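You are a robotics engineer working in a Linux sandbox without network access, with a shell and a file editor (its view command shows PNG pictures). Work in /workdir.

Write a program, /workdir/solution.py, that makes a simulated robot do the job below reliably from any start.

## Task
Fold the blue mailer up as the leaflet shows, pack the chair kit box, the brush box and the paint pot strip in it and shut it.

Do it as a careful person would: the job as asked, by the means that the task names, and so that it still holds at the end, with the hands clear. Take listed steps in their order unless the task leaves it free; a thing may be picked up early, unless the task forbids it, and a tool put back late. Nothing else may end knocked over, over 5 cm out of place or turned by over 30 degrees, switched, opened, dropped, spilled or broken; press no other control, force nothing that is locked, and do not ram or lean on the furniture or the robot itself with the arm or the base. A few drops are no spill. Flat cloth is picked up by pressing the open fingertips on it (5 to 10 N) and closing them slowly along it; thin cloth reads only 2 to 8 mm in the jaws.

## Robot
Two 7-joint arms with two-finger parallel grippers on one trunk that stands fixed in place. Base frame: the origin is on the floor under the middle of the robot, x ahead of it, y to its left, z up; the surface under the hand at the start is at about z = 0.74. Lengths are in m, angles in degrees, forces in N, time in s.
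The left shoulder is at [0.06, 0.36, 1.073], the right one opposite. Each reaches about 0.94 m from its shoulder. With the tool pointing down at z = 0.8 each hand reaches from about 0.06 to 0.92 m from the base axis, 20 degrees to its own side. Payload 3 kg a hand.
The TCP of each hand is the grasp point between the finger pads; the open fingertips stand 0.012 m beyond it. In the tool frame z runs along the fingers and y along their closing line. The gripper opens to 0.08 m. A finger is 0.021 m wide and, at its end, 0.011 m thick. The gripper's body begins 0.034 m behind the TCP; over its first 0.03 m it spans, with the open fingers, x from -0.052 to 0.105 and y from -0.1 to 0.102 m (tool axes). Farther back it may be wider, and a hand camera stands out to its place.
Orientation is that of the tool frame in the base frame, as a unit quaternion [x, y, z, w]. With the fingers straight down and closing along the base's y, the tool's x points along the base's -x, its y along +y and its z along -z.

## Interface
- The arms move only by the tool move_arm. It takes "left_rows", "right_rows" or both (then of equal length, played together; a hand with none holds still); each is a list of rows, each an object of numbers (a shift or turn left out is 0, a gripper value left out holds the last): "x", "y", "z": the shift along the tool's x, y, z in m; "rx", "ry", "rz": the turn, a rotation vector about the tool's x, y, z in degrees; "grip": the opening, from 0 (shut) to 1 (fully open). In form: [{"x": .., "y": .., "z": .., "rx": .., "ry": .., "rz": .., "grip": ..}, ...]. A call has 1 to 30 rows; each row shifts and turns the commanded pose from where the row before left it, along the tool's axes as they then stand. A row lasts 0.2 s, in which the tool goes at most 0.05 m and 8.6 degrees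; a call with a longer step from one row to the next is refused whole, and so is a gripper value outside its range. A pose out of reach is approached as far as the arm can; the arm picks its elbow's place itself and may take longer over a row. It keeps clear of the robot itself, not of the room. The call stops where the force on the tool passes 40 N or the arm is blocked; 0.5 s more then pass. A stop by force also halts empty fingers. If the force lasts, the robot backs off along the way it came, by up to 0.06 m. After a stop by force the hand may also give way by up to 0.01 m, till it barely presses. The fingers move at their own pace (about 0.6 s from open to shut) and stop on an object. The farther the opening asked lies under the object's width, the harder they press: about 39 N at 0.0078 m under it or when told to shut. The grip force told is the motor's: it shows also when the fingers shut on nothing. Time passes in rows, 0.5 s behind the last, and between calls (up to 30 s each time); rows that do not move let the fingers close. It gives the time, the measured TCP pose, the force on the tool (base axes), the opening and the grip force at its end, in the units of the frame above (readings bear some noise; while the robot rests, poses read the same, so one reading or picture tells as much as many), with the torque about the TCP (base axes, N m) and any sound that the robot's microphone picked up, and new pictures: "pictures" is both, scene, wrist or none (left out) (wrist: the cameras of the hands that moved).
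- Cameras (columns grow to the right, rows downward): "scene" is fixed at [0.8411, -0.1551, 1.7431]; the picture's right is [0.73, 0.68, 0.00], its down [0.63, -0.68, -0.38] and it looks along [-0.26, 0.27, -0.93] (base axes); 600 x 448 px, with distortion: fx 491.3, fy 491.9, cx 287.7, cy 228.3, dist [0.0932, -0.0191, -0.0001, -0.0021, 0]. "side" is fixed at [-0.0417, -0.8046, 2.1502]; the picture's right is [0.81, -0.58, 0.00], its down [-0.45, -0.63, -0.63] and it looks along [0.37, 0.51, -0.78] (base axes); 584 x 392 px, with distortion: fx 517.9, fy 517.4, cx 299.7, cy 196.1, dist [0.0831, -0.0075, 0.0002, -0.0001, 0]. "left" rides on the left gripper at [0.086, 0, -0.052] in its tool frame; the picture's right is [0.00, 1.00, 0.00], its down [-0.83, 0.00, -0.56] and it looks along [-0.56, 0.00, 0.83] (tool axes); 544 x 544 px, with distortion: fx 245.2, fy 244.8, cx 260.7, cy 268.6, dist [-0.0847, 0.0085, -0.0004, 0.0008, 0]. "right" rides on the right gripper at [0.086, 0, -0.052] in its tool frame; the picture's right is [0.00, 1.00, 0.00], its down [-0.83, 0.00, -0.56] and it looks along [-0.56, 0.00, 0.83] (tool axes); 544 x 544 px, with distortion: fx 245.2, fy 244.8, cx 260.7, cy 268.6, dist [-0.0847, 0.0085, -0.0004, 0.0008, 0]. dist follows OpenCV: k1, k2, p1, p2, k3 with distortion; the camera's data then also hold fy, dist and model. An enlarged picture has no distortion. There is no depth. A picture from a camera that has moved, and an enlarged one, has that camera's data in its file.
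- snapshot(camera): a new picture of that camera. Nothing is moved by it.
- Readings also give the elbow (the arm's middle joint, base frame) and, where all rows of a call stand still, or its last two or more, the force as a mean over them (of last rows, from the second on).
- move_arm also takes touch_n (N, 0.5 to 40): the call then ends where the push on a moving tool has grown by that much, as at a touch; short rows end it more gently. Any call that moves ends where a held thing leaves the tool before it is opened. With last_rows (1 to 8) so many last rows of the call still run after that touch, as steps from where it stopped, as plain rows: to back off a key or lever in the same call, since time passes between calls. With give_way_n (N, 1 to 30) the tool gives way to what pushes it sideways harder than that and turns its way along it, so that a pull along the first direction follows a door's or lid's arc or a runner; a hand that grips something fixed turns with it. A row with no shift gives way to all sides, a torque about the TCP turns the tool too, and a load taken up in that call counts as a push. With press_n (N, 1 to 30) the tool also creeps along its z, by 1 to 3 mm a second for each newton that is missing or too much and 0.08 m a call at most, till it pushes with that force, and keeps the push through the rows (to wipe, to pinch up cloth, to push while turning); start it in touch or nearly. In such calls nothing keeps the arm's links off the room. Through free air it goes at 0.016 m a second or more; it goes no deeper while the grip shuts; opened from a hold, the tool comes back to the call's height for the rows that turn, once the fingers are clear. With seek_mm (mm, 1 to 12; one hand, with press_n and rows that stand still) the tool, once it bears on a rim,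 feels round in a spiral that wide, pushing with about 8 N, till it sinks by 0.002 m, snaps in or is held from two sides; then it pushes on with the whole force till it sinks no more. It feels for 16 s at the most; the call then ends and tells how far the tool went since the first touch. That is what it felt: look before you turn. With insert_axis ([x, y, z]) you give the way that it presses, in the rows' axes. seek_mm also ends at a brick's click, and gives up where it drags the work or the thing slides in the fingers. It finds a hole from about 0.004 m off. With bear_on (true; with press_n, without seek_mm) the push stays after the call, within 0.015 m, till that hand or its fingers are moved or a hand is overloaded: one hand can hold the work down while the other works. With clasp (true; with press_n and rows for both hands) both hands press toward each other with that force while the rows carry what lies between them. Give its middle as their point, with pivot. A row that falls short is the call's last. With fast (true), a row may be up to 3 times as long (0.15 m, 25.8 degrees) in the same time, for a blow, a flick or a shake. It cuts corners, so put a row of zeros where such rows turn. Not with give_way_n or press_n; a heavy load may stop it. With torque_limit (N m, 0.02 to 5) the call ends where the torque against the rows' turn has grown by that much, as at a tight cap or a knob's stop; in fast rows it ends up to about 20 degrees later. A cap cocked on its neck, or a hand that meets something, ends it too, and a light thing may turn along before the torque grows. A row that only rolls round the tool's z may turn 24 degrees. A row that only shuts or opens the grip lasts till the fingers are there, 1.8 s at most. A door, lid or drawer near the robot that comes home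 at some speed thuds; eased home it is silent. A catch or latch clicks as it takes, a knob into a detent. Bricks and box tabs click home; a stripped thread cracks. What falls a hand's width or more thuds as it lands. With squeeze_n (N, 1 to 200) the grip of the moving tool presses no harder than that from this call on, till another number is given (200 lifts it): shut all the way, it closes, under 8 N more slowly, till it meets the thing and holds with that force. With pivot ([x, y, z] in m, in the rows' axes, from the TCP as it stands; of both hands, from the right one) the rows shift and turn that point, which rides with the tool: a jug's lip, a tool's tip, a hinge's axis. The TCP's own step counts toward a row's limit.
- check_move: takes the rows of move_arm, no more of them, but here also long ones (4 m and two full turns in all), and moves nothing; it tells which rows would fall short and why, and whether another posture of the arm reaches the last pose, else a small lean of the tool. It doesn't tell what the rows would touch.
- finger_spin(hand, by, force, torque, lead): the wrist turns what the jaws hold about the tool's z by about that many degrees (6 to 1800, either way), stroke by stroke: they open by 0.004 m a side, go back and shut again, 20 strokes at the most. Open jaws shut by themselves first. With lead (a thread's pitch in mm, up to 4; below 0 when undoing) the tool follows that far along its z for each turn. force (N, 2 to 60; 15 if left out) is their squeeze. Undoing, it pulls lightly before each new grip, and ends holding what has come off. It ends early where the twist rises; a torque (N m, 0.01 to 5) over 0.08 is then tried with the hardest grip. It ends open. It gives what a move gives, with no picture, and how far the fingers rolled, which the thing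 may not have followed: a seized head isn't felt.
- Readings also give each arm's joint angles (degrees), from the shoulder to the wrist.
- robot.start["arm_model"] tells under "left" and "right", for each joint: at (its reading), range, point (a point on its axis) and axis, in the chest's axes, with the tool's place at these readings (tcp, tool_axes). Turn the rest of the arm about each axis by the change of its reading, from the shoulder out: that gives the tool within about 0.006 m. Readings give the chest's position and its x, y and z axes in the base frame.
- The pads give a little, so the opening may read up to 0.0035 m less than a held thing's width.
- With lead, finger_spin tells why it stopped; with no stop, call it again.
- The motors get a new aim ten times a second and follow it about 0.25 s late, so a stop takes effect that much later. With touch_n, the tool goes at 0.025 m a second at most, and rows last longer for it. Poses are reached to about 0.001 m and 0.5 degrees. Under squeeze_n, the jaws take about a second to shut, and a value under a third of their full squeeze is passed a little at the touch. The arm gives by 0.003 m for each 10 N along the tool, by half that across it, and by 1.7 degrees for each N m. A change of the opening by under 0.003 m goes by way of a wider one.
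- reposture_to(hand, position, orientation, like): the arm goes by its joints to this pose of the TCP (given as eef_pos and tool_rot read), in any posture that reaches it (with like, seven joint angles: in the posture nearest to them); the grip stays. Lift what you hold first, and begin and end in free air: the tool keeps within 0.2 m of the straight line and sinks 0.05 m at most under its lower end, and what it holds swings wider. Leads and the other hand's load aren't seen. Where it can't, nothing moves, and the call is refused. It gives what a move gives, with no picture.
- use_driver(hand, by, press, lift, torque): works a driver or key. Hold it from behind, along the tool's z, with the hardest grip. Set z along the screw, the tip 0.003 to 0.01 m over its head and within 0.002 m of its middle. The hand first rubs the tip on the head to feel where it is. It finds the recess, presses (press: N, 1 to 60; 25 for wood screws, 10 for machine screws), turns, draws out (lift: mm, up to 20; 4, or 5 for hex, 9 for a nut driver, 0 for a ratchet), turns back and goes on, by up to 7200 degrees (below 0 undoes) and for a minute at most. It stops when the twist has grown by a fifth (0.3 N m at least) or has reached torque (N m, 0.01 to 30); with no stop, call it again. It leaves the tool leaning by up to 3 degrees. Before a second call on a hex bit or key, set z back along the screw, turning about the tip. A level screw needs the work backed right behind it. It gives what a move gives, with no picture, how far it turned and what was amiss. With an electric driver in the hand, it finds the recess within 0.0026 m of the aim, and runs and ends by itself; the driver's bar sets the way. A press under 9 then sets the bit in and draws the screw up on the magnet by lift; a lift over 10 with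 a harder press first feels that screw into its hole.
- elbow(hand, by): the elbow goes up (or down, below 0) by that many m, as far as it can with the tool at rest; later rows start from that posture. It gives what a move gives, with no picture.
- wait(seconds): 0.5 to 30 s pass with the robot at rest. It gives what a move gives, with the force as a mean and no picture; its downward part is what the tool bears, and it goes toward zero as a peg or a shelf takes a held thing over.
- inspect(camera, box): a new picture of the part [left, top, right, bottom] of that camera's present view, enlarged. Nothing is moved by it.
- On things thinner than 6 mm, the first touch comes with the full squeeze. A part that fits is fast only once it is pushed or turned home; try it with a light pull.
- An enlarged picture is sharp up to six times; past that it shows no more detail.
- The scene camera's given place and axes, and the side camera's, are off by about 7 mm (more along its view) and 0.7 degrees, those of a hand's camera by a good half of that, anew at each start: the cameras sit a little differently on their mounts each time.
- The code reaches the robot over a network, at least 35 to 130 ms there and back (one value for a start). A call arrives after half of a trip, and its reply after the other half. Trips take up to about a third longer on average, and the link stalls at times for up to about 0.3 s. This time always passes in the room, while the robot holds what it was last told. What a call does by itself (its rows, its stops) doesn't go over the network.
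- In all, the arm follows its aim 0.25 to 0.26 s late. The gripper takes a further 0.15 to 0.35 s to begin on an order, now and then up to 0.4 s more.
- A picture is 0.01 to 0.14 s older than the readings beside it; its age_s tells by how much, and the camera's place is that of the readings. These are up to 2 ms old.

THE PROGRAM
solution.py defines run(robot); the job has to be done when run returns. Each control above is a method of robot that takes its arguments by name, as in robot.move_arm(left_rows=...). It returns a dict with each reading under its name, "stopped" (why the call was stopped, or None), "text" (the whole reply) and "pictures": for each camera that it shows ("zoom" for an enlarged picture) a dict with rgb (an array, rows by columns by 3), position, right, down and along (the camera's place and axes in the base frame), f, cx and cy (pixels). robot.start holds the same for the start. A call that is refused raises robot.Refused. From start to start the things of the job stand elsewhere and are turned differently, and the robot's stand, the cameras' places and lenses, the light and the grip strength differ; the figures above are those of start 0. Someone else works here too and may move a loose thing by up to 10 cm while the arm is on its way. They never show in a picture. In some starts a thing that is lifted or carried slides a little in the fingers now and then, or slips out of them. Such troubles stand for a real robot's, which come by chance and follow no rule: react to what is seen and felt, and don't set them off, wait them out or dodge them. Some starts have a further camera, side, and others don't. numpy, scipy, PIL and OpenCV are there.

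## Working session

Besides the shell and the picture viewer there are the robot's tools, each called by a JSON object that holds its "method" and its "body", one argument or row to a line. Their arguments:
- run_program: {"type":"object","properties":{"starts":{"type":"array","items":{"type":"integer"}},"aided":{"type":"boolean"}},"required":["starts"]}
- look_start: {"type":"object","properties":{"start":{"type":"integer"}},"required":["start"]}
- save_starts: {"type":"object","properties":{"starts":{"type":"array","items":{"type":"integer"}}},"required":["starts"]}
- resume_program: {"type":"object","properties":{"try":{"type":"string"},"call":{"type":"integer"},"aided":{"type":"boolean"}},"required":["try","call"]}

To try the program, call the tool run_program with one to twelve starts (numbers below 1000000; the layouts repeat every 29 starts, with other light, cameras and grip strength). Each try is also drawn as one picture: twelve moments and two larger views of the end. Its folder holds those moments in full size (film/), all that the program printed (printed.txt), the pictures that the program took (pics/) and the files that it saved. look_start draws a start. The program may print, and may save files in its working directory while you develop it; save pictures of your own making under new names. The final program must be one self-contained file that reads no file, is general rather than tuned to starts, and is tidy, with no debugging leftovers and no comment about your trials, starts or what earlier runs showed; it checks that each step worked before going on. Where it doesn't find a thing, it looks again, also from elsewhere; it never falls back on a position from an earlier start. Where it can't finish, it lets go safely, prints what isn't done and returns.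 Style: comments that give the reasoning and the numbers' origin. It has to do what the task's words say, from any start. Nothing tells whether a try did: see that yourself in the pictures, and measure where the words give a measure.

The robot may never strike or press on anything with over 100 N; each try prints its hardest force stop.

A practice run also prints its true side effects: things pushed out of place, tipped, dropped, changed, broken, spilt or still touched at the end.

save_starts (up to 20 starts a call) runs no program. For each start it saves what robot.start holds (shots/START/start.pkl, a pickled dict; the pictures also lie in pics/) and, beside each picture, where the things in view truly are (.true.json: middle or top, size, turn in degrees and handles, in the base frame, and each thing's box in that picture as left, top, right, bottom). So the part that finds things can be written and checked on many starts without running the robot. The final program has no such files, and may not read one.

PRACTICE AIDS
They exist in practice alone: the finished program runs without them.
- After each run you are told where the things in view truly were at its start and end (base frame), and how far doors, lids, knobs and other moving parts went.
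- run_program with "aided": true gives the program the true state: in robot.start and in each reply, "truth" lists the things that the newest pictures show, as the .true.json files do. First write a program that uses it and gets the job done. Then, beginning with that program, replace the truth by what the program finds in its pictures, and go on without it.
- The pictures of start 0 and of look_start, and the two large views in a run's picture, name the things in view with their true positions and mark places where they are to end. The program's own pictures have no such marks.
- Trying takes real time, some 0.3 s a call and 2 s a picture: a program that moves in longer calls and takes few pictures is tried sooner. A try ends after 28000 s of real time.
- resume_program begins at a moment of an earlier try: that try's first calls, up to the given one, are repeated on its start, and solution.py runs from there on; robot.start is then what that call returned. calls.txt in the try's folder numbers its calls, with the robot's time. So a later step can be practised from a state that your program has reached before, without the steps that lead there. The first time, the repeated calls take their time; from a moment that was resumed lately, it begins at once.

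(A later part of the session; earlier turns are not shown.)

{"method": "run_program", "body": {
  "starts": [65,68,71,74,75,77,78,79,81,82,83,84]
}}

```text
start 65: the program ran to its end; ended at 727 s after 377 calls; force stops 0; side effects: none; picture: runs/088_start65/film.png
truly, at the start (base frame, m): blue mailer middle [0.52, 0.065, 0.741], turned -54.0 degrees; chair kit box middle [0.622, -0.237, 0.76], turned -150.0 degrees; blue mailer inside top [0.524, 0.067, 0.743], turned -54.0 degrees; brush box middle [0.664, -0.311, 0.76], turned -150.0 degrees; paint pot strip middle [0.702, -0.376, 0.76], turned -150.0 degrees; blue mailer back wall middle [0.59, 0.115, 0.741], turned to -0.0 degrees (shut 90.0, open 0.0); blue mailer lid middle [0.658, 0.163, 0.741], turned to -0.0 degrees (shut 90.0, open 0.0); blue mailer left back ear middle [0.526, 0.201, 0.741], turned to 0.0 degrees (shut 90.0, open 0.0); blue mailer left lid wing middle [0.598, 0.245, 0.741], turned to 0.0 degrees (shut 90.0, open 0.0); blue mailer right back ear middle [0.651, 0.026, 0.741], turned to 0.0 degrees (shut 90.0, open 0.0); blue mailer right lid wing middle [0.716, 0.08, 0.741], turned to 0.0 degrees (shut 90.0, open 0.0); blue mailer left outer wall middle [0.45, 0.164, 0.741], turned to -0.0 degrees (shut 90.0, open 0.0); blue mailer tuck flap middle [0.722, 0.209, 0.741], turned to -0.0 degrees (shut 90.0, open 0.0); blue mailer right outer wall middle [0.591, -0.034, 0.741], turned to -0.0 degrees (shut 90.0, open 0.0); blue mailer left wall top middle [0.428, 0.194, 0.741], turned to -0.0 degrees (shut 90.0, open 0.0); blue mailer front wall middle [0.452, 0.016, 0.741], turned to 0.0 degrees (shut 90.0, open 0.0)
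truly, at the end (base frame, m): blue mailer middle [0.538, 0.132, 0.741], turned -84.0 degrees; chair kit box middle [0.54, 0.134, 0.751], turned -83.0 degrees; blue mailer inside top [0.542, 0.132, 0.743], turned -84.0 degrees; brush box middle [0.539, 0.134, 0.767], turned -84.0 degrees; paint pot strip middle [0.54, 0.133, 0.783], turned -84.0 degrees; blue mailer left wall top middle [0.529, 0.217, 0.808], turned to 92.2 degrees (shut 90.0, open 0.0); blue mailer right wall top middle [0.547, 0.047, 0.808], turned to 94.2 degrees (shut 90.0, open 0.0); blue mailer left lid wing middle [0.538, 0.208, 0.782], turned to 94.3 degrees (shut 90.0, open 0.0); blue mailer right lid wing middle [0.555, 0.058, 0.782], turned to 93.3 degrees (shut 90.0, open 0.0); blue mailer left front ear middle [0.497, 0.213, 0.775], turned to 89.4 degrees (shut 90.0, open 0.0); blue mailer left outer wall middle [0.528, 0.22, 0.775], turned to 89.5 degrees (shut 90.0, open 0.0); blue mailer left inner wall middle [0.529, 0.213, 0.776], turned to 87.1 degrees (shut 90.0, open 0.0); blue mailer right front ear middle [0.516, 0.044, 0.775], turned to 89.4 degrees (shut 90.0, open 0.0); blue mailer right outer wall middle [0.548, 0.044, 0.775], turned to 89.6 degrees (shut 90.0, open 0.0); blue mailer lid middle [0.546, 0.133, 0.807], turned to 96.7 degrees (shut 90.0, open 0.0); blue mailer right inner wall middle [0.547, 0.051, 0.775], turned to 85.1 degrees (shut 90.0, open 0.0)
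truly, parts that move: blue mailer back wall turns from 90 (shut) to 0 (open) degrees: -0 at the start, -0 to 136.2 on the way, 84.8 at the end; blue mailer lid turns from 90 (shut) to 0 (open) degrees: -0 at the start, -119.3 to 96.7 on the way, 96.7 at the end; blue mailer left back ear turns from 90 (shut) to 0 (open) degrees: 0 at the start, -1.4 to 91 on the way, 89.4 at the end; blue mailer left lid wing turns from 90 (shut) to 0 (open) degrees: 0 at the start, -11 to 172 on the way, 94.3 at the end; blue mailer right back ear turns from 90 (shut) to 0 (open) degrees: 0 at the start, -1.4 to 90.7 on the way, 89.4 at the end; blue mailer right lid wing turns from 90 (shut) to 0 (open) degrees: 0 at the start, -1.2 to 172 on the way, 93.3 at the end; blue mailer left outer wall turns from 90 (shut) to 0 (open) degrees: -0 at the start, -0.1 to 90.4 on the way, 89.5 at the end; blue mailer tuck flap turns from 90 (shut) to 0 (open) degrees: -0 at the start, -24.3 to 102.1 on the way, 82 at the end
Packing: the brush box has slipped out.
The mailer is folded, packed and shut.

start 68: the program ran to its end; ended at 779 s after 410 calls; force stops 0; side effects: none; picture: runs/088_start68/film.png
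truly, at the start (base frame, m): blue mailer middle [0.528, 0.199, 0.741], turned -50.0 degrees; chair kit box middle [0.535, -0.094, 0.76], turned -112.0 degrees; blue mailer inside top [0.531, 0.202, 0.743], turned -50.0 degrees; brush box middle [0.614, -0.126, 0.76], turned -112.0 degrees; paint pot strip middle [0.683, -0.155, 0.76], turned -112.0 degrees; packing board middle [0.614, -0.126, 0.746], turned -112.0 degrees; blue mailer back wall middle [0.593, 0.254, 0.741], turned to -0.0 degrees (shut 90.0, open 0.0); blue mailer left back ear middle [0.523, 0.335, 0.741], turned to 0.0 degrees (shut 90.0, open 0.0); blue mailer lid middle [0.657, 0.307, 0.741], turned to -0.0 degrees (shut 90.0, open 0.0); blue mailer right inner wall middle [0.653, 0.05, 0.741], turned to -0.0 degrees (shut 90.0, open 0.0); blue mailer left lid wing middle [0.592, 0.385, 0.741], turned to 0.0 degrees (shut 90.0, open 0.0); blue mailer left outer wall middle [0.45, 0.293, 0.741], turned to -0.0 degrees (shut 90.0, open 0.0); blue mailer right back ear middle [0.661, 0.17, 0.741], turned to 0.0 degrees (shut 90.0, open 0.0); blue mailer right front ear middle [0.533, 0.063, 0.741], turned to -0.0 degrees (shut 90.0, open 0.0); blue mailer right wall top middle [0.63, 0.077, 0.741], turned to -0.0 degrees (shut 90.0, open 0.0); blue mailer left wall top middle [0.426, 0.321, 0.741], turned to -0.0 degrees (shut 90.0, open 0.0)
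truly, at the end (base frame, m): blue mailer middle [0.52, 0.166, 0.741], turned -90.0 degrees; chair kit box middle [0.524, 0.166, 0.751], turned -90.0 degrees; blue mailer inside top [0.524, 0.166, 0.743], turned -90.0 degrees; brush box middle [0.523, 0.164, 0.767], turned -90.0 degrees; paint pot strip middle [0.524, 0.165, 0.783], turned -90.0 degrees; blue mailer left wall top middle [0.52, 0.251, 0.808], turned to 92.4 degrees (shut 90.0, open 0.0); blue mailer right wall top middle [0.52, 0.08, 0.808], turned to 94.2 degrees (shut 90.0, open 0.0); blue mailer left lid wing middle [0.526, 0.241, 0.783], turned to 94.2 degrees (shut 90.0, open 0.0); blue mailer right lid wing middle [0.526, 0.09, 0.783], turned to 92.8 degrees (shut 90.0, open 0.0); blue mailer left outer wall middle [0.52, 0.254, 0.775], turned to 89.6 degrees (shut 90.0, open 0.0); blue mailer left front ear middle [0.488, 0.251, 0.775], turned to 89.4 degrees (shut 90.0, open 0.0); blue mailer right outer wall middle [0.52, 0.077, 0.775], turned to 89.6 degrees (shut 90.0, open 0.0); blue mailer right front ear middle [0.489, 0.08, 0.775], turned to 89.4 degrees (shut 90.0, open 0.0); blue mailer left inner wall middle [0.52, 0.247, 0.776], turned to 86.9 degrees (shut 90.0, open 0.0); blue mailer right inner wall middle [0.52, 0.084, 0.775], turned to 85.2 degrees (shut 90.0, open 0.0); blue mailer lid middle [0.525, 0.166, 0.808], turned to 93.7 degrees (shut 90.0, open 0.0)
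truly, parts that move: blue mailer back wall turns from 90 (shut) to 0 (open) degrees: -0 at the start, -0 to 135.7 on the way, 86.9 at the end; blue mailer left back ear turns from 90 (shut) to 0 (open) degrees: 0 at the start, -1.3 to 91.2 on the way, 89.4 at the end; blue mailer lid turns from 90 (shut) to 0 (open) degrees: -0 at the start, -117.2 to 93.7 on the way, 93.7 at the end; blue mailer right inner wall turns from 90 (shut) to 0 (open) degrees: -0 at the start, -0 to 111 on the way, 85.2 at the end; blue mailer left lid wing turns from 90 (shut) to 0 (open) degrees: 0 at the start, -9.1 to 172 on the way, 94.2 at the end; blue mailer left outer wall turns from 90 (shut) to 0 (open) degrees: -0 at the start, -0.1 to 90.4 on the way, 89.6 at the end; blue mailer right back ear turns from 90 (shut) to 0 (open) degrees: 0 at the start, -1.3 to 91 on the way, 89.4 at the end; blue mailer right front ear turns from 90 (shut) to 0 (open) degrees: -0 at the start, -35.9 to 90.5 on the way, 89.4 at the end
The mailer is folded, packed and shut.

start 71: the program ran to its end; ended at 766 s after 410 calls; force stops 1, the hardest at 40 N; side effects: none; picture: runs/088_start71/film.png
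truly, at the start (base frame, m): blue mailer middle [0.499, 0.171, 0.741], turned -71.0 degrees; chair kit box middle [0.665, -0.184, 0.76], turned 178.0 degrees; blue mailer inside top [0.503, 0.173, 0.743], turned -71.0 degrees; brush box middle [0.662, -0.269, 0.76], turned 178.0 degrees; paint pot strip middle [0.66, -0.343, 0.76], turned 178.0 degrees; blue mailer back wall middle [0.579, 0.199, 0.741], turned to -0.0 degrees (shut 90.0, open 0.0); packing board middle [0.662, -0.269, 0.746], turned 178.0 degrees; blue mailer lid middle [0.658, 0.226, 0.741], turned to -0.0 degrees (shut 90.0, open 0.0); blue mailer left back ear middle [0.543, 0.3, 0.741], turned to 0.0 degrees (shut 90.0, open 0.0); blue mailer right back ear middle [0.613, 0.097, 0.741], turned to 0.0 degrees (shut 90.0, open 0.0); blue mailer left outer wall middle [0.459, 0.287, 0.741], turned to -0.0 degrees (shut 90.0, open 0.0); blue mailer left lid wing middle [0.624, 0.322, 0.741], turned to 0.0 degrees (shut 90.0, open 0.0); blue mailer right outer wall middle [0.539, 0.056, 0.741], turned to -0.0 degrees (shut 90.0, open 0.0); blue mailer right lid wing middle [0.691, 0.13, 0.741], turned to 0.0 degrees (shut 90.0, open 0.0); blue mailer front wall middle [0.419, 0.144, 0.741], turned to 0.0 degrees (shut 90.0, open 0.0); blue mailer left wall top middle [0.447, 0.321, 0.741], turned to -0.0 degrees (shut 90.0, open 0.0)
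truly, at the end (base frame, m): blue mailer middle [0.499, 0.133, 0.741], turned -88.0 degrees; chair kit box middle [0.503, 0.133, 0.751], turned -88.0 degrees; brush box middle [0.5, 0.133, 0.767], turned -88.0 degrees; paint pot strip middle [0.504, 0.133, 0.783], turned -88.0 degrees; blue mailer left wall top middle [0.497, 0.218, 0.808], turned to 92.8 degrees (shut 90.0, open 0.0); blue mailer right wall top middle [0.502, 0.047, 0.808], turned to 92.2 degrees (shut 90.0, open 0.0); blue mailer left lid wing middle [0.505, 0.208, 0.783], turned to 94.4 degrees (shut 90.0, open 0.0); blue mailer right lid wing middle [0.51, 0.057, 0.783], turned to 92.3 degrees (shut 90.0, open 0.0); blue mailer left outer wall middle [0.497, 0.221, 0.775], turned to 89.6 degrees (shut 90.0, open 0.0); blue mailer left front ear middle [0.466, 0.217, 0.775], turned to 89.4 degrees (shut 90.0, open 0.0); blue mailer left inner wall middle [0.497, 0.214, 0.776], turned to 86.6 degrees (shut 90.0, open 0.0); blue mailer lid middle [0.506, 0.133, 0.808], turned to 95.1 degrees (shut 90.0, open 0.0); blue mailer right outer wall middle [0.502, 0.044, 0.775], turned to 89.6 degrees (shut 90.0, open 0.0); blue mailer right front ear middle [0.472, 0.047, 0.775], turned to 89.4 degrees (shut 90.0, open 0.0); blue mailer right inner wall middle [0.502, 0.051, 0.776], turned to 87.2 degrees (shut 90.0, open 0.0); blue mailer left back ear middle [0.528, 0.219, 0.775], turned to 89.4 degrees (shut 90.0, open 0.0)
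truly, parts that move: blue mailer back wall turns from 90 (shut) to 0 (open) degrees: -0 at the start, -0 to 135.6 on the way, 85.5 at the end; blue mailer lid turns from 90 (shut) to 0 (open) degrees: -0 at the start, -119.2 to 95.2 on the way, 95.1 at the end; blue mailer left back ear turns from 90 (shut) to 0 (open) degrees: 0 at the start, -1.1 to 90.5 on the way, 89.4 at the end; blue mailer right back ear turns from 90 (shut) to 0 (open) degrees: 0 at the start, -1.2 to 91 on the way, 90 at the end; blue mailer left outer wall turns from 90 (shut) to 0 (open) degrees: -0 at the start, -0.1 to 90.4 on the way, 89.6 at the end; blue mailer left lid wing turns from 90 (shut) to 0 (open) degrees: 0 at the start, -10.9 to 172 on the way, 94.4 at the end; blue mailer right outer wall turns from 90 (shut) to 0 (open) degrees: -0 at the start, -0.1 to 90.4 on the way, 89.6 at the end; blue mailer right lid wing turns from 90 (shut) to 0 (open) degrees: 0 at the start, 0 to 172 on the way, 92.3 at the end
Sliding the blank: stopped in row 5 (right hand): the force on the tool passed its limit at 40 N (the readings are from after the stop); the commanded pose is now the measured one.
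Packing: the brush box is not in the jaws.
The mailer is folded, packed and shut.

start 74: the program ran to its end; ended at 819 s after 422 calls; force stops 0; side effects: none; picture: runs/088_start74/film.png
truly, at the start (base frame, m): blue mailer middle [0.524, 0.085, 0.741], turned -100.0 degrees; chair kit box middle [0.709, -0.304, 0.76], turned 108.0 degrees; blue mailer inside top [0.528, 0.084, 0.743], turned -100.0 degrees; brush box middle [0.628, -0.331, 0.76], turned 108.0 degrees; paint pot strip middle [0.557, -0.354, 0.76], turned 108.0 degrees; packing board middle [0.628, -0.331, 0.746], turned 108.0 degrees; blue mailer front wall middle [0.44, 0.099, 0.741], turned to 0.0 degrees (shut 90.0, open 0.0); blue mailer right front ear middle [0.424, -0.007, 0.741], turned to -0.0 degrees (shut 90.0, open 0.0); blue mailer right outer wall middle [0.504, -0.035, 0.741], turned to -0.0 degrees (shut 90.0, open 0.0); blue mailer left front ear middle [0.459, 0.205, 0.741], turned to -0.0 degrees (shut 90.0, open 0.0); blue mailer back wall middle [0.608, 0.071, 0.741], turned to -0.0 degrees (shut 90.0, open 0.0); blue mailer left outer wall middle [0.544, 0.205, 0.741], turned to -0.0 degrees (shut 90.0, open 0.0); blue mailer right wall top middle [0.498, -0.072, 0.741], turned to -0.0 degrees (shut 90.0, open 0.0); blue mailer right inner wall middle [0.492, -0.107, 0.741], turned to -0.0 degrees (shut 90.0, open 0.0); blue mailer right back ear middle [0.588, -0.035, 0.741], turned to 0.0 degrees (shut 90.0, open 0.0); blue mailer left back ear middle [0.624, 0.177, 0.741], turned to 0.0 degrees (shut 90.0, open 0.0)
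truly, at the end (base frame, m): blue mailer middle [0.536, 0.129, 0.741], turned -84.0 degrees; chair kit box middle [0.536, 0.146, 0.751], turned 96.0 degrees; blue mailer inside top [0.54, 0.129, 0.743], turned -84.0 degrees; brush box middle [0.538, 0.13, 0.767], turned 95.0 degrees; paint pot strip middle [0.537, 0.129, 0.783], turned 96.0 degrees; blue mailer left wall top middle [0.526, 0.214, 0.808], turned to 92.1 degrees (shut 90.0, open 0.0); blue mailer right wall top middle [0.545, 0.044, 0.808], turned to 94.3 degrees (shut 90.0, open 0.0); blue mailer left lid wing middle [0.531, 0.204, 0.792], turned to 94.9 degrees (shut 90.0, open 0.0); blue mailer right lid wing middle [0.548, 0.054, 0.792], turned to 92.7 degrees (shut 90.0, open 0.0); blue mailer lid middle [0.543, 0.13, 0.817], turned to 84.6 degrees (shut 90.0, open 0.0); blue mailer left outer wall middle [0.526, 0.217, 0.775], turned to 89.6 degrees (shut 90.0, open 0.0); blue mailer left front ear middle [0.496, 0.21, 0.775], turned to 89.4 degrees (shut 90.0, open 0.0); blue mailer left inner wall middle [0.527, 0.21, 0.776], turned to 87.2 degrees (shut 90.0, open 0.0); blue mailer right outer wall middle [0.545, 0.041, 0.775], turned to 89.6 degrees (shut 90.0, open 0.0); blue mailer right front ear middle [0.515, 0.041, 0.775], turned to 89.4 degrees (shut 90.0, open 0.0); blue mailer right inner wall middle [0.545, 0.048, 0.775], turned to 85.1 degrees (shut 90.0, open 0.0)
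truly, parts that move: blue mailer front wall turns from 90 (shut) to 0 (open) degrees: 0 at the start, -14.5 to 151.1 on the way, 87.4 at the end; blue mailer right front ear turns from 90 (shut) to 0 (open) degrees: -0 at the start, -34.2 to 90.6 on the way, 89.4 at the end; blue mailer right outer wall turns from 90 (shut) to 0 (open) degrees: -0 at the start, -0.1 to 90.4 on the way, 89.6 at the end; blue mailer left front ear turns from 90 (shut) to 0 (open) degrees: -0 at the start, -34.2 to 90.5 on the way, 89.4 at the end; blue mailer back wall turns from 90 (shut) to 0 (open) degrees: -0 at the start, -0 to 135.4 on the way, 85.7 at the end; blue mailer left outer wall turns from 90 (shut) to 0 (open) degrees: -0 at the start, -0.1 to 90.4 on the way, 89.6 at the end; blue mailer right wall top turns from 90 (shut) to 0 (open) degrees: -0 at the start, -0 to 97.8 on the way, 94.3 at the end; blue mailer right inner wall turns from 90 (shut) to 0 (open) degrees: -0 at the start, -0 to 101 on the way, 85.1 at the end
Stopped, as the lid does not stay down.  Not done: shutting the lid.

start 75: the program ran to its end; ended at 747 s after 369 calls; force stops 0; side effects: none; picture: runs/088_start75/film.png
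truly, at the start (base frame, m): blue mailer middle [0.55, 0.222, 0.741], turned -131.0 degrees; chair kit box middle [0.589, -0.09, 0.76], turned 120.0 degrees; blue mailer inside top [0.553, 0.219, 0.743], turned -131.0 degrees; brush box middle [0.515, -0.132, 0.76], turned 120.0 degrees; paint pot strip middle [0.45, -0.17, 0.76], turned 120.0 degrees; blue mailer left outer wall middle [0.631, 0.313, 0.741], turned to -0.0 degrees (shut 90.0, open 0.0); blue mailer left front ear middle [0.559, 0.357, 0.741], turned to -0.0 degrees (shut 90.0, open 0.0); blue mailer left wall top middle [0.656, 0.341, 0.741], turned to -0.0 degrees (shut 90.0, open 0.0); blue mailer front wall middle [0.487, 0.278, 0.741], turned to 0.0 degrees (shut 90.0, open 0.0); blue mailer left back ear middle [0.684, 0.247, 0.741], turned to 0.0 degrees (shut 90.0, open 0.0); blue mailer back wall middle [0.614, 0.165, 0.741], turned to -0.0 degrees (shut 90.0, open 0.0); blue mailer left inner wall middle [0.679, 0.368, 0.741], turned to -0.0 degrees (shut 90.0, open 0.0); packing board middle [0.515, -0.132, 0.746], turned 120.0 degrees; blue mailer left lid wing middle [0.744, 0.187, 0.741], turned to 0.0 degrees (shut 90.0, open 0.0); blue mailer right front ear middle [0.417, 0.196, 0.741], turned to -0.0 degrees (shut 90.0, open 0.0); blue mailer right outer wall middle [0.47, 0.13, 0.741], turned to -0.0 degrees (shut 90.0, open 0.0)
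truly, at the end (base frame, m): blue mailer middle [0.486, 0.16, 0.741], turned -83.0 degrees; chair kit box middle [0.49, 0.16, 0.751], turned 97.0 degrees; blue mailer inside top [0.49, 0.161, 0.743], turned -83.0 degrees; brush box middle [0.49, 0.161, 0.767], turned 96.0 degrees; paint pot strip middle [0.489, 0.159, 0.783], turned 96.0 degrees; blue mailer right wall top middle [0.496, 0.075, 0.808], turned to 94.2 degrees (shut 90.0, open 0.0); blue mailer left wall top middle [0.476, 0.245, 0.808], turned to 92.6 degrees (shut 90.0, open 0.0); blue mailer right lid wing middle [0.502, 0.086, 0.783], turned to 92.9 degrees (shut 90.0, open 0.0); blue mailer left lid wing middle [0.485, 0.236, 0.783], turned to 93.7 degrees (shut 90.0, open 0.0); blue mailer right outer wall middle [0.497, 0.072, 0.775], turned to 89.6 degrees (shut 90.0, open 0.0); blue mailer left outer wall middle [0.476, 0.248, 0.775], turned to 89.6 degrees (shut 90.0, open 0.0); blue mailer right front ear middle [0.467, 0.072, 0.774], turned to 89.4 degrees (shut 90.0, open 0.0); blue mailer right inner wall middle [0.496, 0.079, 0.775], turned to 85.2 degrees (shut 90.0, open 0.0); blue mailer left front ear middle [0.447, 0.241, 0.774], turned to 89.4 degrees (shut 90.0, open 0.0); blue mailer left inner wall middle [0.477, 0.241, 0.776], turned to 86.8 degrees (shut 90.0, open 0.0); blue mailer lid middle [0.493, 0.161, 0.808], turned to 95.2 degrees (shut 90.0, open 0.0)
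truly, parts that move: blue mailer left outer wall turns from 90 (shut) to 0 (open) degrees: -0 at the start, -0.1 to 90.4 on the way, 89.6 at the end; blue mailer left front ear turns from 90 (shut) to 0 (open) degrees: -0 at the start, -33.1 to 90 on the way, 89.4 at the end; blue mailer left wall top turns from 90 (shut) to 0 (open) degrees: -0 at the start, -0 to 94.8 on the way, 92.6 at the end; blue mailer front wall turns from 90 (shut) to 0 (open) degrees: 0 at the start, -14.6 to 150.8 on the way, 89.1 at the end; blue mailer left back ear turns from 90 (shut) to 0 (open) degrees: 0 at the start, -1.3 to 90 on the way, 89.4 at the end; blue mailer back wall turns from 90 (shut) to 0 (open) degrees: -0 at the start, -0 to 135.6 on the way, 85.7 at the end; blue mailer left inner wall turns from 90 (shut) to 0 (open) degrees: -0 at the start, -0 to 111.6 on the way, 86.8 at the end; blue mailer left lid wing turns from 90 (shut) to 0 (open) degrees: 0 at the start, -2.3 to 172 on the way, 93.7 at the end
The mailer is folded, packed and shut.

start 77: the program ran to its end; ended at 768 s after 402 calls; force stops 0; side effects: none; picture: runs/088_start77/film.png
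truly, at the start (base frame, m): blue mailer middle [0.53, 0.23, 0.741], turned -94.0 degrees; chair kit box middle [0.688, -0.258, 0.76], turned -8.0 degrees; blue mailer inside top [0.534, 0.23, 0.743], turned -94.0 degrees; brush box middle [0.7, -0.174, 0.76], turned -8.0 degrees; paint pot strip middle [0.71, -0.099, 0.76], turned -8.0 degrees; blue mailer left back ear middle [0.62, 0.332, 0.741], turned to 0.0 degrees (shut 90.0, open 0.0); blue mailer back wall middle [0.615, 0.225, 0.741], turned to -0.0 degrees (shut 90.0, open 0.0); blue mailer left lid wing middle [0.704, 0.321, 0.741], turned to 0.0 degrees (shut 90.0, open 0.0); blue mailer left outer wall middle [0.538, 0.352, 0.741], turned to -0.0 degrees (shut 90.0, open 0.0); blue mailer left wall top middle [0.54, 0.389, 0.741], turned to -0.0 degrees (shut 90.0, open 0.0); blue mailer lid middle [0.698, 0.22, 0.741], turned to -0.0 degrees (shut 90.0, open 0.0); blue mailer left inner wall middle [0.542, 0.424, 0.741], turned to -0.0 degrees (shut 90.0, open 0.0); blue mailer left front ear middle [0.454, 0.343, 0.741], turned to -0.0 degrees (shut 90.0, open 0.0); blue mailer tuck flap middle [0.778, 0.215, 0.741], turned to -0.0 degrees (shut 90.0, open 0.0); blue mailer right back ear middle [0.607, 0.117, 0.741], turned to 0.0 degrees (shut 90.0, open 0.0); blue mailer front wall middle [0.446, 0.235, 0.741], turned to 0.0 degrees (shut 90.0, open 0.0)
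truly, at the end (base frame, m): blue mailer middle [0.535, 0.129, 0.741], turned -83.0 degrees; chair kit box middle [0.539, 0.128, 0.751], turned 97.0 degrees; blue mailer inside top [0.539, 0.129, 0.743], turned -83.0 degrees; brush box middle [0.539, 0.129, 0.767], turned 97.0 degrees; paint pot strip middle [0.54, 0.127, 0.783], turned 98.0 degrees; blue mailer right wall top middle [0.546, 0.044, 0.808], turned to 93.6 degrees (shut 90.0, open 0.0); blue mailer left wall top middle [0.525, 0.213, 0.808], turned to 92.8 degrees (shut 90.0, open 0.0); blue mailer right lid wing middle [0.551, 0.054, 0.783], turned to 92.5 degrees (shut 90.0, open 0.0); blue mailer left lid wing middle [0.532, 0.204, 0.783], turned to 93.8 degrees (shut 90.0, open 0.0); blue mailer right front ear middle [0.514, 0.04, 0.776], turned to 89.4 degrees (shut 90.0, open 0.0); blue mailer right outer wall middle [0.546, 0.041, 0.775], turned to 89.6 degrees (shut 90.0, open 0.0); blue mailer left front ear middle [0.493, 0.209, 0.776], turned to 89.4 degrees (shut 90.0, open 0.0); blue mailer left outer wall middle [0.525, 0.217, 0.775], turned to 89.6 degrees (shut 90.0, open 0.0); blue mailer right inner wall middle [0.545, 0.048, 0.775], turned to 85.8 degrees (shut 90.0, open 0.0); blue mailer left inner wall middle [0.525, 0.21, 0.776], turned to 86.6 degrees (shut 90.0, open 0.0); blue mailer lid middle [0.541, 0.129, 0.808], turned to 94.2 degrees (shut 90.0, open 0.0)
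truly, parts that move: blue mailer left back ear turns from 90 (shut) to 0 (open) degrees: 0 at the start, -1.3 to 91.6 on the way, 89.4 at the end; blue mailer back wall turns from 90 (shut) to 0 (open) degrees: -0 at the start, -0 to 135.9 on the way, 86.7 at the end; blue mailer left lid wing turns from 90 (shut) to 0 (open) degrees: 0 at the start, -9.5 to 172 on the way, 93.8 at the end; blue mailer left outer wall turns from 90 (shut) to 0 (open) degrees: -0 at the start, -0.1 to 90.4 on the way, 89.6 at the end; blue mailer left wall top turns from 90 (shut) to 0 (open) degrees: -0 at the start, -0 to 94.8 on the way, 92.8 at the end; blue mailer lid turns from 90 (shut) to 0 (open) degrees: -0 at the start, -118.7 to 94.2 on the way, 94.2 at the end; blue mailer left inner wall turns from 90 (shut) to 0 (open) degrees: -0 at the start, -0 to 109.9 on the way, 86.6 at the end; blue mailer left front ear turns from 90 (shut) to 0 (open) degrees: -0 at the start, -33.9 to 90 on the way, 89.4 at the end
Packing: the chair kit box has slipped out.
Packing: the paint pot strip has slipped out.
The mailer is folded, packed and shut.

start 78: the program ran to its end; ended at 742 s after 366 calls; force stops 0; side effects: none; picture: runs/088_start78/film.png
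truly, at the start (base frame, m): blue mailer middle [0.672, 0.232, 0.741], turned 160.0 degrees; chair kit box middle [0.669, -0.138, 0.76], turned -92.0 degrees; blue mailer inside top [0.671, 0.228, 0.743], turned 160.0 degrees; brush box middle [0.754, -0.141, 0.76], turned -92.0 degrees; paint pot strip middle [0.829, -0.144, 0.76], turned -92.0 degrees; blue mailer right back ear middle [0.542, 0.19, 0.741], turned to 0.0 degrees (shut 90.0, open 0.0); blue mailer right wall top middle [0.523, 0.286, 0.741], turned to -0.0 degrees (shut 90.0, open 0.0); blue mailer right inner wall middle [0.489, 0.299, 0.741], turned to -0.0 degrees (shut 90.0, open 0.0); blue mailer right outer wall middle [0.558, 0.274, 0.741], turned to -0.0 degrees (shut 90.0, open 0.0); blue mailer right lid wing middle [0.519, 0.109, 0.741], turned to 0.0 degrees (shut 90.0, open 0.0); blue mailer right front ear middle [0.6, 0.347, 0.741], turned to -0.0 degrees (shut 90.0, open 0.0); blue mailer back wall middle [0.643, 0.152, 0.741], turned to -0.0 degrees (shut 90.0, open 0.0); blue mailer tuck flap middle [0.587, -0.001, 0.741], turned to -0.0 degrees (shut 90.0, open 0.0); blue mailer lid middle [0.614, 0.074, 0.741], turned to -0.0 degrees (shut 90.0, open 0.0); packing board middle [0.754, -0.141, 0.746], turned -92.0 degrees; blue mailer front wall middle [0.701, 0.311, 0.741], turned to 0.0 degrees (shut 90.0, open 0.0)
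truly, at the end (base frame, m): blue mailer middle [0.539, 0.128, 0.741], turned -89.0 degrees; chair kit box middle [0.542, 0.127, 0.751], turned -89.0 degrees; blue mailer inside top [0.543, 0.128, 0.743], turned -89.0 degrees; brush box middle [0.541, 0.129, 0.767], turned -89.0 degrees; paint pot strip middle [0.543, 0.129, 0.783], turned -89.0 degrees; blue mailer right wall top middle [0.54, 0.042, 0.808], turned to 93.9 degrees (shut 90.0, open 0.0); blue mailer left wall top middle [0.537, 0.213, 0.808], turned to 92.4 degrees (shut 90.0, open 0.0); blue mailer right lid wing middle [0.548, 0.052, 0.783], turned to 92.3 degrees (shut 90.0, open 0.0); blue mailer left lid wing middle [0.546, 0.203, 0.783], turned to 93.8 degrees (shut 90.0, open 0.0); blue mailer right outer wall middle [0.54, 0.039, 0.775], turned to 89.6 degrees (shut 90.0, open 0.0); blue mailer left outer wall middle [0.537, 0.216, 0.775], turned to 89.6 degrees (shut 90.0, open 0.0); blue mailer right front ear middle [0.51, 0.042, 0.774], turned to 89.4 degrees (shut 90.0, open 0.0); blue mailer left front ear middle [0.507, 0.212, 0.774], turned to 89.4 degrees (shut 90.0, open 0.0); blue mailer left inner wall middle [0.537, 0.209, 0.776], turned to 87.0 degrees (shut 90.0, open 0.0); blue mailer right inner wall middle [0.54, 0.046, 0.775], turned to 85.4 degrees (shut 90.0, open 0.0); blue mailer lid middle [0.546, 0.128, 0.807], turned to 95.7 degrees (shut 90.0, open 0.0)
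truly, parts that move: blue mailer right back ear turns from 90 (shut) to 0 (open) degrees: 0 at the start, -1.4 to 90.9 on the way, 89.9 at the end; blue mailer right wall top turns from 90 (shut) to 0 (open) degrees: -0 at the start, -0 to 96.6 on the way, 93.9 at the end; blue mailer right inner wall turns from 90 (shut) to 0 (open) degrees: -0 at the start, -0.1 to 105.4 on the way, 85.4 at the end; blue mailer right outer wall turns from 90 (shut) to 0 (open) degrees: -0 at the start, -0 to 90.4 on the way, 89.6 at the end; blue mailer right lid wing turns from 90 (shut) to 0 (open) degrees: 0 at the start, 0 to 172 on the way, 92.3 at the end; blue mailer right front ear turns from 90 (shut) to 0 (open) degrees: -0 at the start, -33 to 90.4 on the way, 89.4 at the end; blue mailer back wall turns from 90 (shut) to 0 (open) degrees: -0 at the start, -0 to 136 on the way, 85.4 at the end; blue mailer tuck flap turns from 90 (shut) to 0 (open) degrees: -0 at the start, -22.8 to 107.2 on the way, 83.2 at the end
The mailer is folded, packed and shut.

start 79: the program ran to its end; ended at 747 s after 390 calls; force stops 0; side effects: none; picture: runs/088_start79/film.png
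truly, at the start (base frame, m): blue mailer middle [0.45, 0.166, 0.741], turned -84.0 degrees; chair kit box middle [0.561, -0.149, 0.76], turned 173.0 degrees; blue mailer inside top [0.454, 0.167, 0.743], turned -84.0 degrees; brush box middle [0.551, -0.233, 0.76], turned 173.0 degrees; paint pot strip middle [0.542, -0.308, 0.76], turned 173.0 degrees; blue mailer back wall middle [0.535, 0.175, 0.741], turned to -0.0 degrees (shut 90.0, open 0.0); blue mailer left back ear middle [0.522, 0.282, 0.741], turned to 0.0 degrees (shut 90.0, open 0.0); blue mailer right back ear middle [0.544, 0.068, 0.741], turned to 0.0 degrees (shut 90.0, open 0.0); blue mailer left outer wall middle [0.437, 0.288, 0.741], turned to -0.0 degrees (shut 90.0, open 0.0); blue mailer lid middle [0.617, 0.184, 0.741], turned to -0.0 degrees (shut 90.0, open 0.0); blue mailer front wall middle [0.366, 0.157, 0.741], turned to -0.0 degrees (shut 90.0, open 0.0); blue mailer right outer wall middle [0.463, 0.045, 0.741], turned to -0.0 degrees (shut 90.0, open 0.0); packing board middle [0.551, -0.233, 0.746], turned 173.0 degrees; blue mailer left lid wing middle [0.606, 0.285, 0.741], turned to 0.0 degrees (shut 90.0, open 0.0); blue mailer left wall top middle [0.433, 0.324, 0.741], turned to -0.0 degrees (shut 90.0, open 0.0); blue mailer left front ear middle [0.355, 0.264, 0.741], turned to -0.0 degrees (shut 90.0, open 0.0)
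truly, at the end (base frame, m): blue mailer middle [0.53, 0.106, 0.741], turned -90.0 degrees; chair kit box middle [0.531, 0.106, 0.751], turned -90.0 degrees; blue mailer inside top [0.534, 0.106, 0.743], turned -90.0 degrees; brush box middle [0.532, 0.11, 0.767], turned -90.0 degrees; paint pot strip middle [0.531, 0.107, 0.783], turned -89.0 degrees; blue mailer left wall top middle [0.53, 0.191, 0.808], turned to 92.9 degrees (shut 90.0, open 0.0); blue mailer right wall top middle [0.53, 0.021, 0.808], turned to 94.4 degrees (shut 90.0, open 0.0); blue mailer left lid wing middle [0.536, 0.181, 0.783], turned to 93.8 degrees (shut 90.0, open 0.0); blue mailer left outer wall middle [0.53, 0.195, 0.775], turned to 89.6 degrees (shut 90.0, open 0.0); blue mailer right lid wing middle [0.536, 0.03, 0.783], turned to 92.5 degrees (shut 90.0, open 0.0); blue mailer left inner wall middle [0.53, 0.187, 0.776], turned to 86.5 degrees (shut 90.0, open 0.0); blue mailer left front ear middle [0.501, 0.191, 0.774], turned to 89.4 degrees (shut 90.0, open 0.0); blue mailer right outer wall middle [0.53, 0.017, 0.775], turned to 89.6 degrees (shut 90.0, open 0.0); blue mailer lid middle [0.535, 0.106, 0.807], turned to 94.4 degrees (shut 90.0, open 0.0); blue mailer left back ear middle [0.561, 0.191, 0.775], turned to 89.4 degrees (shut 90.0, open 0.0); blue mailer right front ear middle [0.501, 0.021, 0.774], turned to 89.4 degrees (shut 90.0, open 0.0)
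truly, parts that move: blue mailer back wall turns from 90 (shut) to 0 (open) degrees: -0 at the start, -0 to 135 on the way, 86.9 at the end; blue mailer left back ear turns from 90 (shut) to 0 (open) degrees: 0 at the start, -0.7 to 90.3 on the way, 89.4 at the end; blue mailer right back ear turns from 90 (shut) to 0 (open) degrees: 0 at the start, -0.7 to 90.9 on the way, 89.6 at the end; blue mailer left outer wall turns from 90 (shut) to 0 (open) degrees: -0 at the start, -0.1 to 90.4 on the way, 89.6 at the end; blue mailer lid turns from 90 (shut) to 0 (open) degrees: -0 at the start, -117.4 to 94.4 on the way, 94.4 at the end; blue mailer front wall turns from 90 (shut) to 0 (open) degrees: -0 at the start, -15.2 to 150.3 on the way, 88.7 at the end; blue mailer right outer wall turns from 90 (shut) to 0 (open) degrees: -0 at the start, -0.2 to 90.4 on the way, 89.6 at the end; blue mailer left lid wing turns from 90 (shut) to 0 (open) degrees: 0 at the start, -9.4 to 172 on the way, 93.8 at the end
Packing: the brush box is not in the jaws.
The mailer is folded, packed and shut.

start 81: the program ran to its end; ended at 697 s after 358 calls; force stops 0; side effects: none; picture: runs/088_start81/film.png
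truly, at the start (base frame, m): blue mailer middle [0.553, 0.151, 0.741], turned -60.0 degrees; chair kit box middle [0.599, -0.173, 0.76], turned -77.0 degrees; blue mailer inside top [0.557, 0.153, 0.743], turned -60.0 degrees; brush box middle [0.682, -0.154, 0.76], turned -77.0 degrees; paint pot strip middle [0.756, -0.138, 0.76], turned -77.0 degrees; blue mailer left lid wing middle [0.648, 0.323, 0.741], turned to 0.0 degrees (shut 90.0, open 0.0); blue mailer left back ear middle [0.572, 0.286, 0.741], turned to 0.0 degrees (shut 90.0, open 0.0); blue mailer lid middle [0.699, 0.235, 0.741], turned to -0.0 degrees (shut 90.0, open 0.0); blue mailer back wall middle [0.627, 0.193, 0.741], turned to -0.0 degrees (shut 90.0, open 0.0); blue mailer tuck flap middle [0.768, 0.275, 0.741], turned to -0.0 degrees (shut 90.0, open 0.0); blue mailer left outer wall middle [0.492, 0.256, 0.741], turned to -0.0 degrees (shut 90.0, open 0.0); blue mailer left wall top middle [0.474, 0.288, 0.741], turned to -0.0 degrees (shut 90.0, open 0.0); blue mailer right lid wing middle [0.75, 0.147, 0.741], turned to 0.0 degrees (shut 90.0, open 0.0); blue mailer right back ear middle [0.679, 0.099, 0.741], turned to 0.0 degrees (shut 90.0, open 0.0); blue mailer left inner wall middle [0.456, 0.319, 0.741], turned to -0.0 degrees (shut 90.0, open 0.0); blue mailer left front ear middle [0.427, 0.202, 0.741], turned to -0.0 degrees (shut 90.0, open 0.0)
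truly, at the end (base frame, m): blue mailer middle [0.542, 0.128, 0.741], turned -89.0 degrees; chair kit box middle [0.545, 0.128, 0.751], turned -89.0 degrees; blue mailer inside top [0.546, 0.128, 0.743], turned -89.0 degrees; brush box middle [0.543, 0.128, 0.767], turned -89.0 degrees; paint pot strip middle [0.543, 0.128, 0.783], turned -89.0 degrees; blue mailer left wall top middle [0.54, 0.213, 0.808], turned to 92.3 degrees (shut 90.0, open 0.0); blue mailer right wall top middle [0.543, 0.043, 0.808], turned to 94.3 degrees (shut 90.0, open 0.0); blue mailer left lid wing middle [0.545, 0.204, 0.783], turned to 93.7 degrees (shut 90.0, open 0.0); blue mailer right lid wing middle [0.548, 0.052, 0.783], turned to 92.6 degrees (shut 90.0, open 0.0); blue mailer left front ear middle [0.508, 0.213, 0.775], turned to 89.4 degrees (shut 90.0, open 0.0); blue mailer left outer wall middle [0.54, 0.217, 0.775], turned to 89.6 degrees (shut 90.0, open 0.0); blue mailer left inner wall middle [0.54, 0.21, 0.776], turned to 87.0 degrees (shut 90.0, open 0.0); blue mailer right front ear middle [0.512, 0.042, 0.775], turned to 89.4 degrees (shut 90.0, open 0.0); blue mailer right outer wall middle [0.543, 0.04, 0.775], turned to 89.6 degrees (shut 90.0, open 0.0); blue mailer right inner wall middle [0.543, 0.047, 0.775], turned to 85.1 degrees (shut 90.0, open 0.0); blue mailer lid middle [0.546, 0.128, 0.807], turned to 93.4 degrees (shut 90.0, open 0.0)
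truly, parts that move: blue mailer left lid wing turns from 90 (shut) to 0 (open) degrees: 0 at the start, -2.7 to 172 on the way, 93.7 at the end; blue mailer left back ear turns from 90 (shut) to 0 (open) degrees: 0 at the start, -1.6 to 90.9 on the way, 89.4 at the end; blue mailer lid turns from 90 (shut) to 0 (open) degrees: -0 at the start, -119.4 to 93.4 on the way, 93.4 at the end; blue mailer back wall turns from 90 (shut) to 0 (open) degrees: -0 at the start, -0 to 136.7 on the way, 87.9 at the end; blue mailer tuck flap turns from 90 (shut) to 0 (open) degrees: -0 at the start, -23.6 to 118.7 on the way, 85.7 at the end; blue mailer left outer wall turns from 90 (shut) to 0 (open) degrees: -0 at the start, -0.1 to 90.4 on the way, 89.6 at the end; blue mailer left wall top turns from 90 (shut) to 0 (open) degrees: -0 at the start, -0 to 94.3 on the way, 92.3 at the end; blue mailer right lid wing turns from 90 (shut) to 0 (open) degrees: 0 at the start, -1 to 172 on the way, 92.6 at the end
The mailer is folded, packed and shut.

start 82: the program ran to its end; ended at 899 s after 470 calls; force stops 1, the hardest at 40 N; side effects: none; picture: runs/088_start82/film.png
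truly, at the start (base frame, m): blue mailer middle [0.649, 0.098, 0.741], turned 44.0 degrees; chair kit box middle [0.598, -0.403, 0.76], turned -9.0 degrees; blue mailer inside top [0.647, 0.1, 0.743], turned 44.0 degrees; brush box middle [0.611, -0.319, 0.76], turned -9.0 degrees; paint pot strip middle [0.623, -0.245, 0.76], turned -9.0 degrees; packing board middle [0.611, -0.319, 0.746], turned -9.0 degrees; blue mailer back wall middle [0.59, 0.159, 0.741], turned to -0.0 degrees (shut 90.0, open 0.0); blue mailer lid middle [0.533, 0.219, 0.741], turned to -0.0 degrees (shut 90.0, open 0.0); blue mailer left back ear middle [0.514, 0.083, 0.741], turned to 0.0 degrees (shut 90.0, open 0.0); blue mailer left lid wing middle [0.46, 0.148, 0.741], turned to 0.0 degrees (shut 90.0, open 0.0); blue mailer tuck flap middle [0.477, 0.276, 0.741], turned to -0.0 degrees (shut 90.0, open 0.0); blue mailer right lid wing middle [0.606, 0.289, 0.741], turned to 0.0 degrees (shut 90.0, open 0.0); blue mailer right back ear middle [0.669, 0.232, 0.741], turned to 0.0 degrees (shut 90.0, open 0.0); blue mailer left outer wall middle [0.561, 0.013, 0.741], turned to -0.0 degrees (shut 90.0, open 0.0); blue mailer left wall top middle [0.535, -0.012, 0.741], turned to -0.0 degrees (shut 90.0, open 0.0); blue mailer right outer wall middle [0.737, 0.182, 0.741], turned to -0.0 degrees (shut 90.0, open 0.0)
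truly, at the end (base frame, m): blue mailer middle [0.512, 0.122, 0.741], turned -89.0 degrees; chair kit box middle [0.514, 0.123, 0.751], turned 91.0 degrees; blue mailer inside top [0.516, 0.122, 0.743], turned -89.0 degrees; brush box middle [0.513, 0.123, 0.767], turned 91.0 degrees; paint pot strip middle [0.511, 0.122, 0.783], turned 88.0 degrees; blue mailer right wall top middle [0.513, 0.037, 0.808], turned to 94.4 degrees (shut 90.0, open 0.0); blue mailer left wall top middle [0.511, 0.207, 0.808], turned to 92.5 degrees (shut 90.0, open 0.0); blue mailer right lid wing middle [0.518, 0.046, 0.783], turned to 92.8 degrees (shut 90.0, open 0.0); blue mailer left lid wing middle [0.516, 0.197, 0.783], turned to 94.4 degrees (shut 90.0, open 0.0); blue mailer right outer wall middle [0.513, 0.034, 0.775], turned to 89.6 degrees (shut 90.0, open 0.0); blue mailer right front ear middle [0.483, 0.037, 0.775], turned to 89.4 degrees (shut 90.0, open 0.0); blue mailer left outer wall middle [0.511, 0.211, 0.775], turned to 89.6 degrees (shut 90.0, open 0.0); blue mailer right inner wall middle [0.513, 0.041, 0.775], turned to 85.0 degrees (shut 90.0, open 0.0); blue mailer left front ear middle [0.481, 0.207, 0.775], turned to 89.4 degrees (shut 90.0, open 0.0); blue mailer left inner wall middle [0.511, 0.204, 0.776], turned to 86.8 degrees (shut 90.0, open 0.0); blue mailer lid middle [0.516, 0.122, 0.808], turned to 93.1 degrees (shut 90.0, open 0.0)
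truly, parts that move: blue mailer back wall turns from 90 (shut) to 0 (open) degrees: -0 at the start, -0.1 to 136.5 on the way, 87.8 at the end; blue mailer lid turns from 90 (shut) to 0 (open) degrees: -0 at the start, -118.7 to 93.1 on the way, 93.1 at the end; blue mailer left back ear turns from 90 (shut) to 0 (open) degrees: 0 at the start, -1.5 to 90.3 on the way, 89.4 at the end; blue mailer left lid wing turns from 90 (shut) to 0 (open) degrees: 0 at the start, -5 to 172 on the way, 94.4 at the end; blue mailer tuck flap turns from 90 (shut) to 0 (open) degrees: -0 at the start, -24.2 to 109.8 on the way, 86 at the end; blue mailer right lid wing turns from 90 (shut) to 0 (open) degrees: 0 at the start, -0.5 to 172 on the way, 92.8 at the end; blue mailer right back ear turns from 90 (shut) to 0 (open) degrees: 0 at the start, -1.5 to 90.1 on the way, 89.4 at the end; blue mailer left outer wall turns from 90 (shut) to 0 (open) degrees: -0 at the start, -0.1 to 90.4 on the way, 89.6 at the end
Sliding the blank: stopped in row 4 (left hand): the force on the tool passed its limit at 40 N (the readings are from after the stop); the commanded pose is now the measured one.
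The mailer is folded, packed and shut.

start 83: the program ran to its end; ended at 688 s after 353 calls; force stops 0; side effects: none; picture: runs/088_start83/film.png
truly, at the start (base frame, m): blue mailer middle [0.596, 0.073, 0.741], turned -99.0 degrees; chair kit box middle [0.525, -0.408, 0.76], turned -6.0 degrees; blue mailer inside top [0.6, 0.073, 0.743], turned -99.0 degrees; brush box middle [0.534, -0.324, 0.76], turned -6.0 degrees; paint pot strip middle [0.542, -0.249, 0.76], turned -6.0 degrees; packing board middle [0.534, -0.324, 0.746], turned -6.0 degrees; blue mailer left outer wall middle [0.614, 0.194, 0.741], turned to -0.0 degrees (shut 90.0, open 0.0); blue mailer left wall top middle [0.619, 0.231, 0.741], turned to -0.0 degrees (shut 90.0, open 0.0); blue mailer left back ear middle [0.694, 0.167, 0.741], turned to 0.0 degrees (shut 90.0, open 0.0); blue mailer left inner wall middle [0.625, 0.266, 0.741], turned to -0.0 degrees (shut 90.0, open 0.0); blue mailer left front ear middle [0.529, 0.192, 0.741], turned to -0.0 degrees (shut 90.0, open 0.0); blue mailer back wall middle [0.68, 0.061, 0.741], turned to -0.0 degrees (shut 90.0, open 0.0); blue mailer front wall middle [0.512, 0.086, 0.741], turned to 0.0 degrees (shut 90.0, open 0.0); blue mailer left lid wing middle [0.777, 0.149, 0.741], turned to 0.0 degrees (shut 90.0, open 0.0); blue mailer lid middle [0.762, 0.048, 0.741], turned to -0.0 degrees (shut 90.0, open 0.0); blue mailer right back ear middle [0.662, -0.045, 0.741], turned to 0.0 degrees (shut 90.0, open 0.0)
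truly, at the end (base frame, m): blue mailer middle [0.547, 0.132, 0.741], turned -90.0 degrees; chair kit box middle [0.551, 0.134, 0.751], turned 90.0 degrees; blue mailer inside top [0.551, 0.132, 0.743], turned -90.0 degrees; paint pot strip middle [0.551, 0.133, 0.783], turned 90.0 degrees; blue mailer left wall top middle [0.547, 0.218, 0.808], turned to 92.8 degrees (shut 90.0, open 0.0); blue mailer right wall top middle [0.547, 0.047, 0.808], turned to 94.2 degrees (shut 90.0, open 0.0); blue mailer left lid wing middle [0.556, 0.207, 0.783], turned to 94.6 degrees (shut 90.0, open 0.0); blue mailer right lid wing middle [0.556, 0.057, 0.783], turned to 93.2 degrees (shut 90.0, open 0.0); blue mailer left outer wall middle [0.547, 0.221, 0.775], turned to 89.6 degrees (shut 90.0, open 0.0); blue mailer left front ear middle [0.517, 0.218, 0.774], turned to 89.4 degrees (shut 90.0, open 0.0); blue mailer left inner wall middle [0.547, 0.214, 0.776], turned to 86.6 degrees (shut 90.0, open 0.0); blue mailer lid middle [0.555, 0.132, 0.807], turned to 96.1 degrees (shut 90.0, open 0.0); blue mailer right outer wall middle [0.547, 0.044, 0.775], turned to 89.6 degrees (shut 90.0, open 0.0); blue mailer right front ear middle [0.517, 0.047, 0.774], turned to 89.4 degrees (shut 90.0, open 0.0); blue mailer right inner wall middle [0.547, 0.051, 0.775], turned to 85.2 degrees (shut 90.0, open 0.0); blue mailer left back ear middle [0.579, 0.218, 0.775], turned to 89.4 degrees (shut 90.0, open 0.0)
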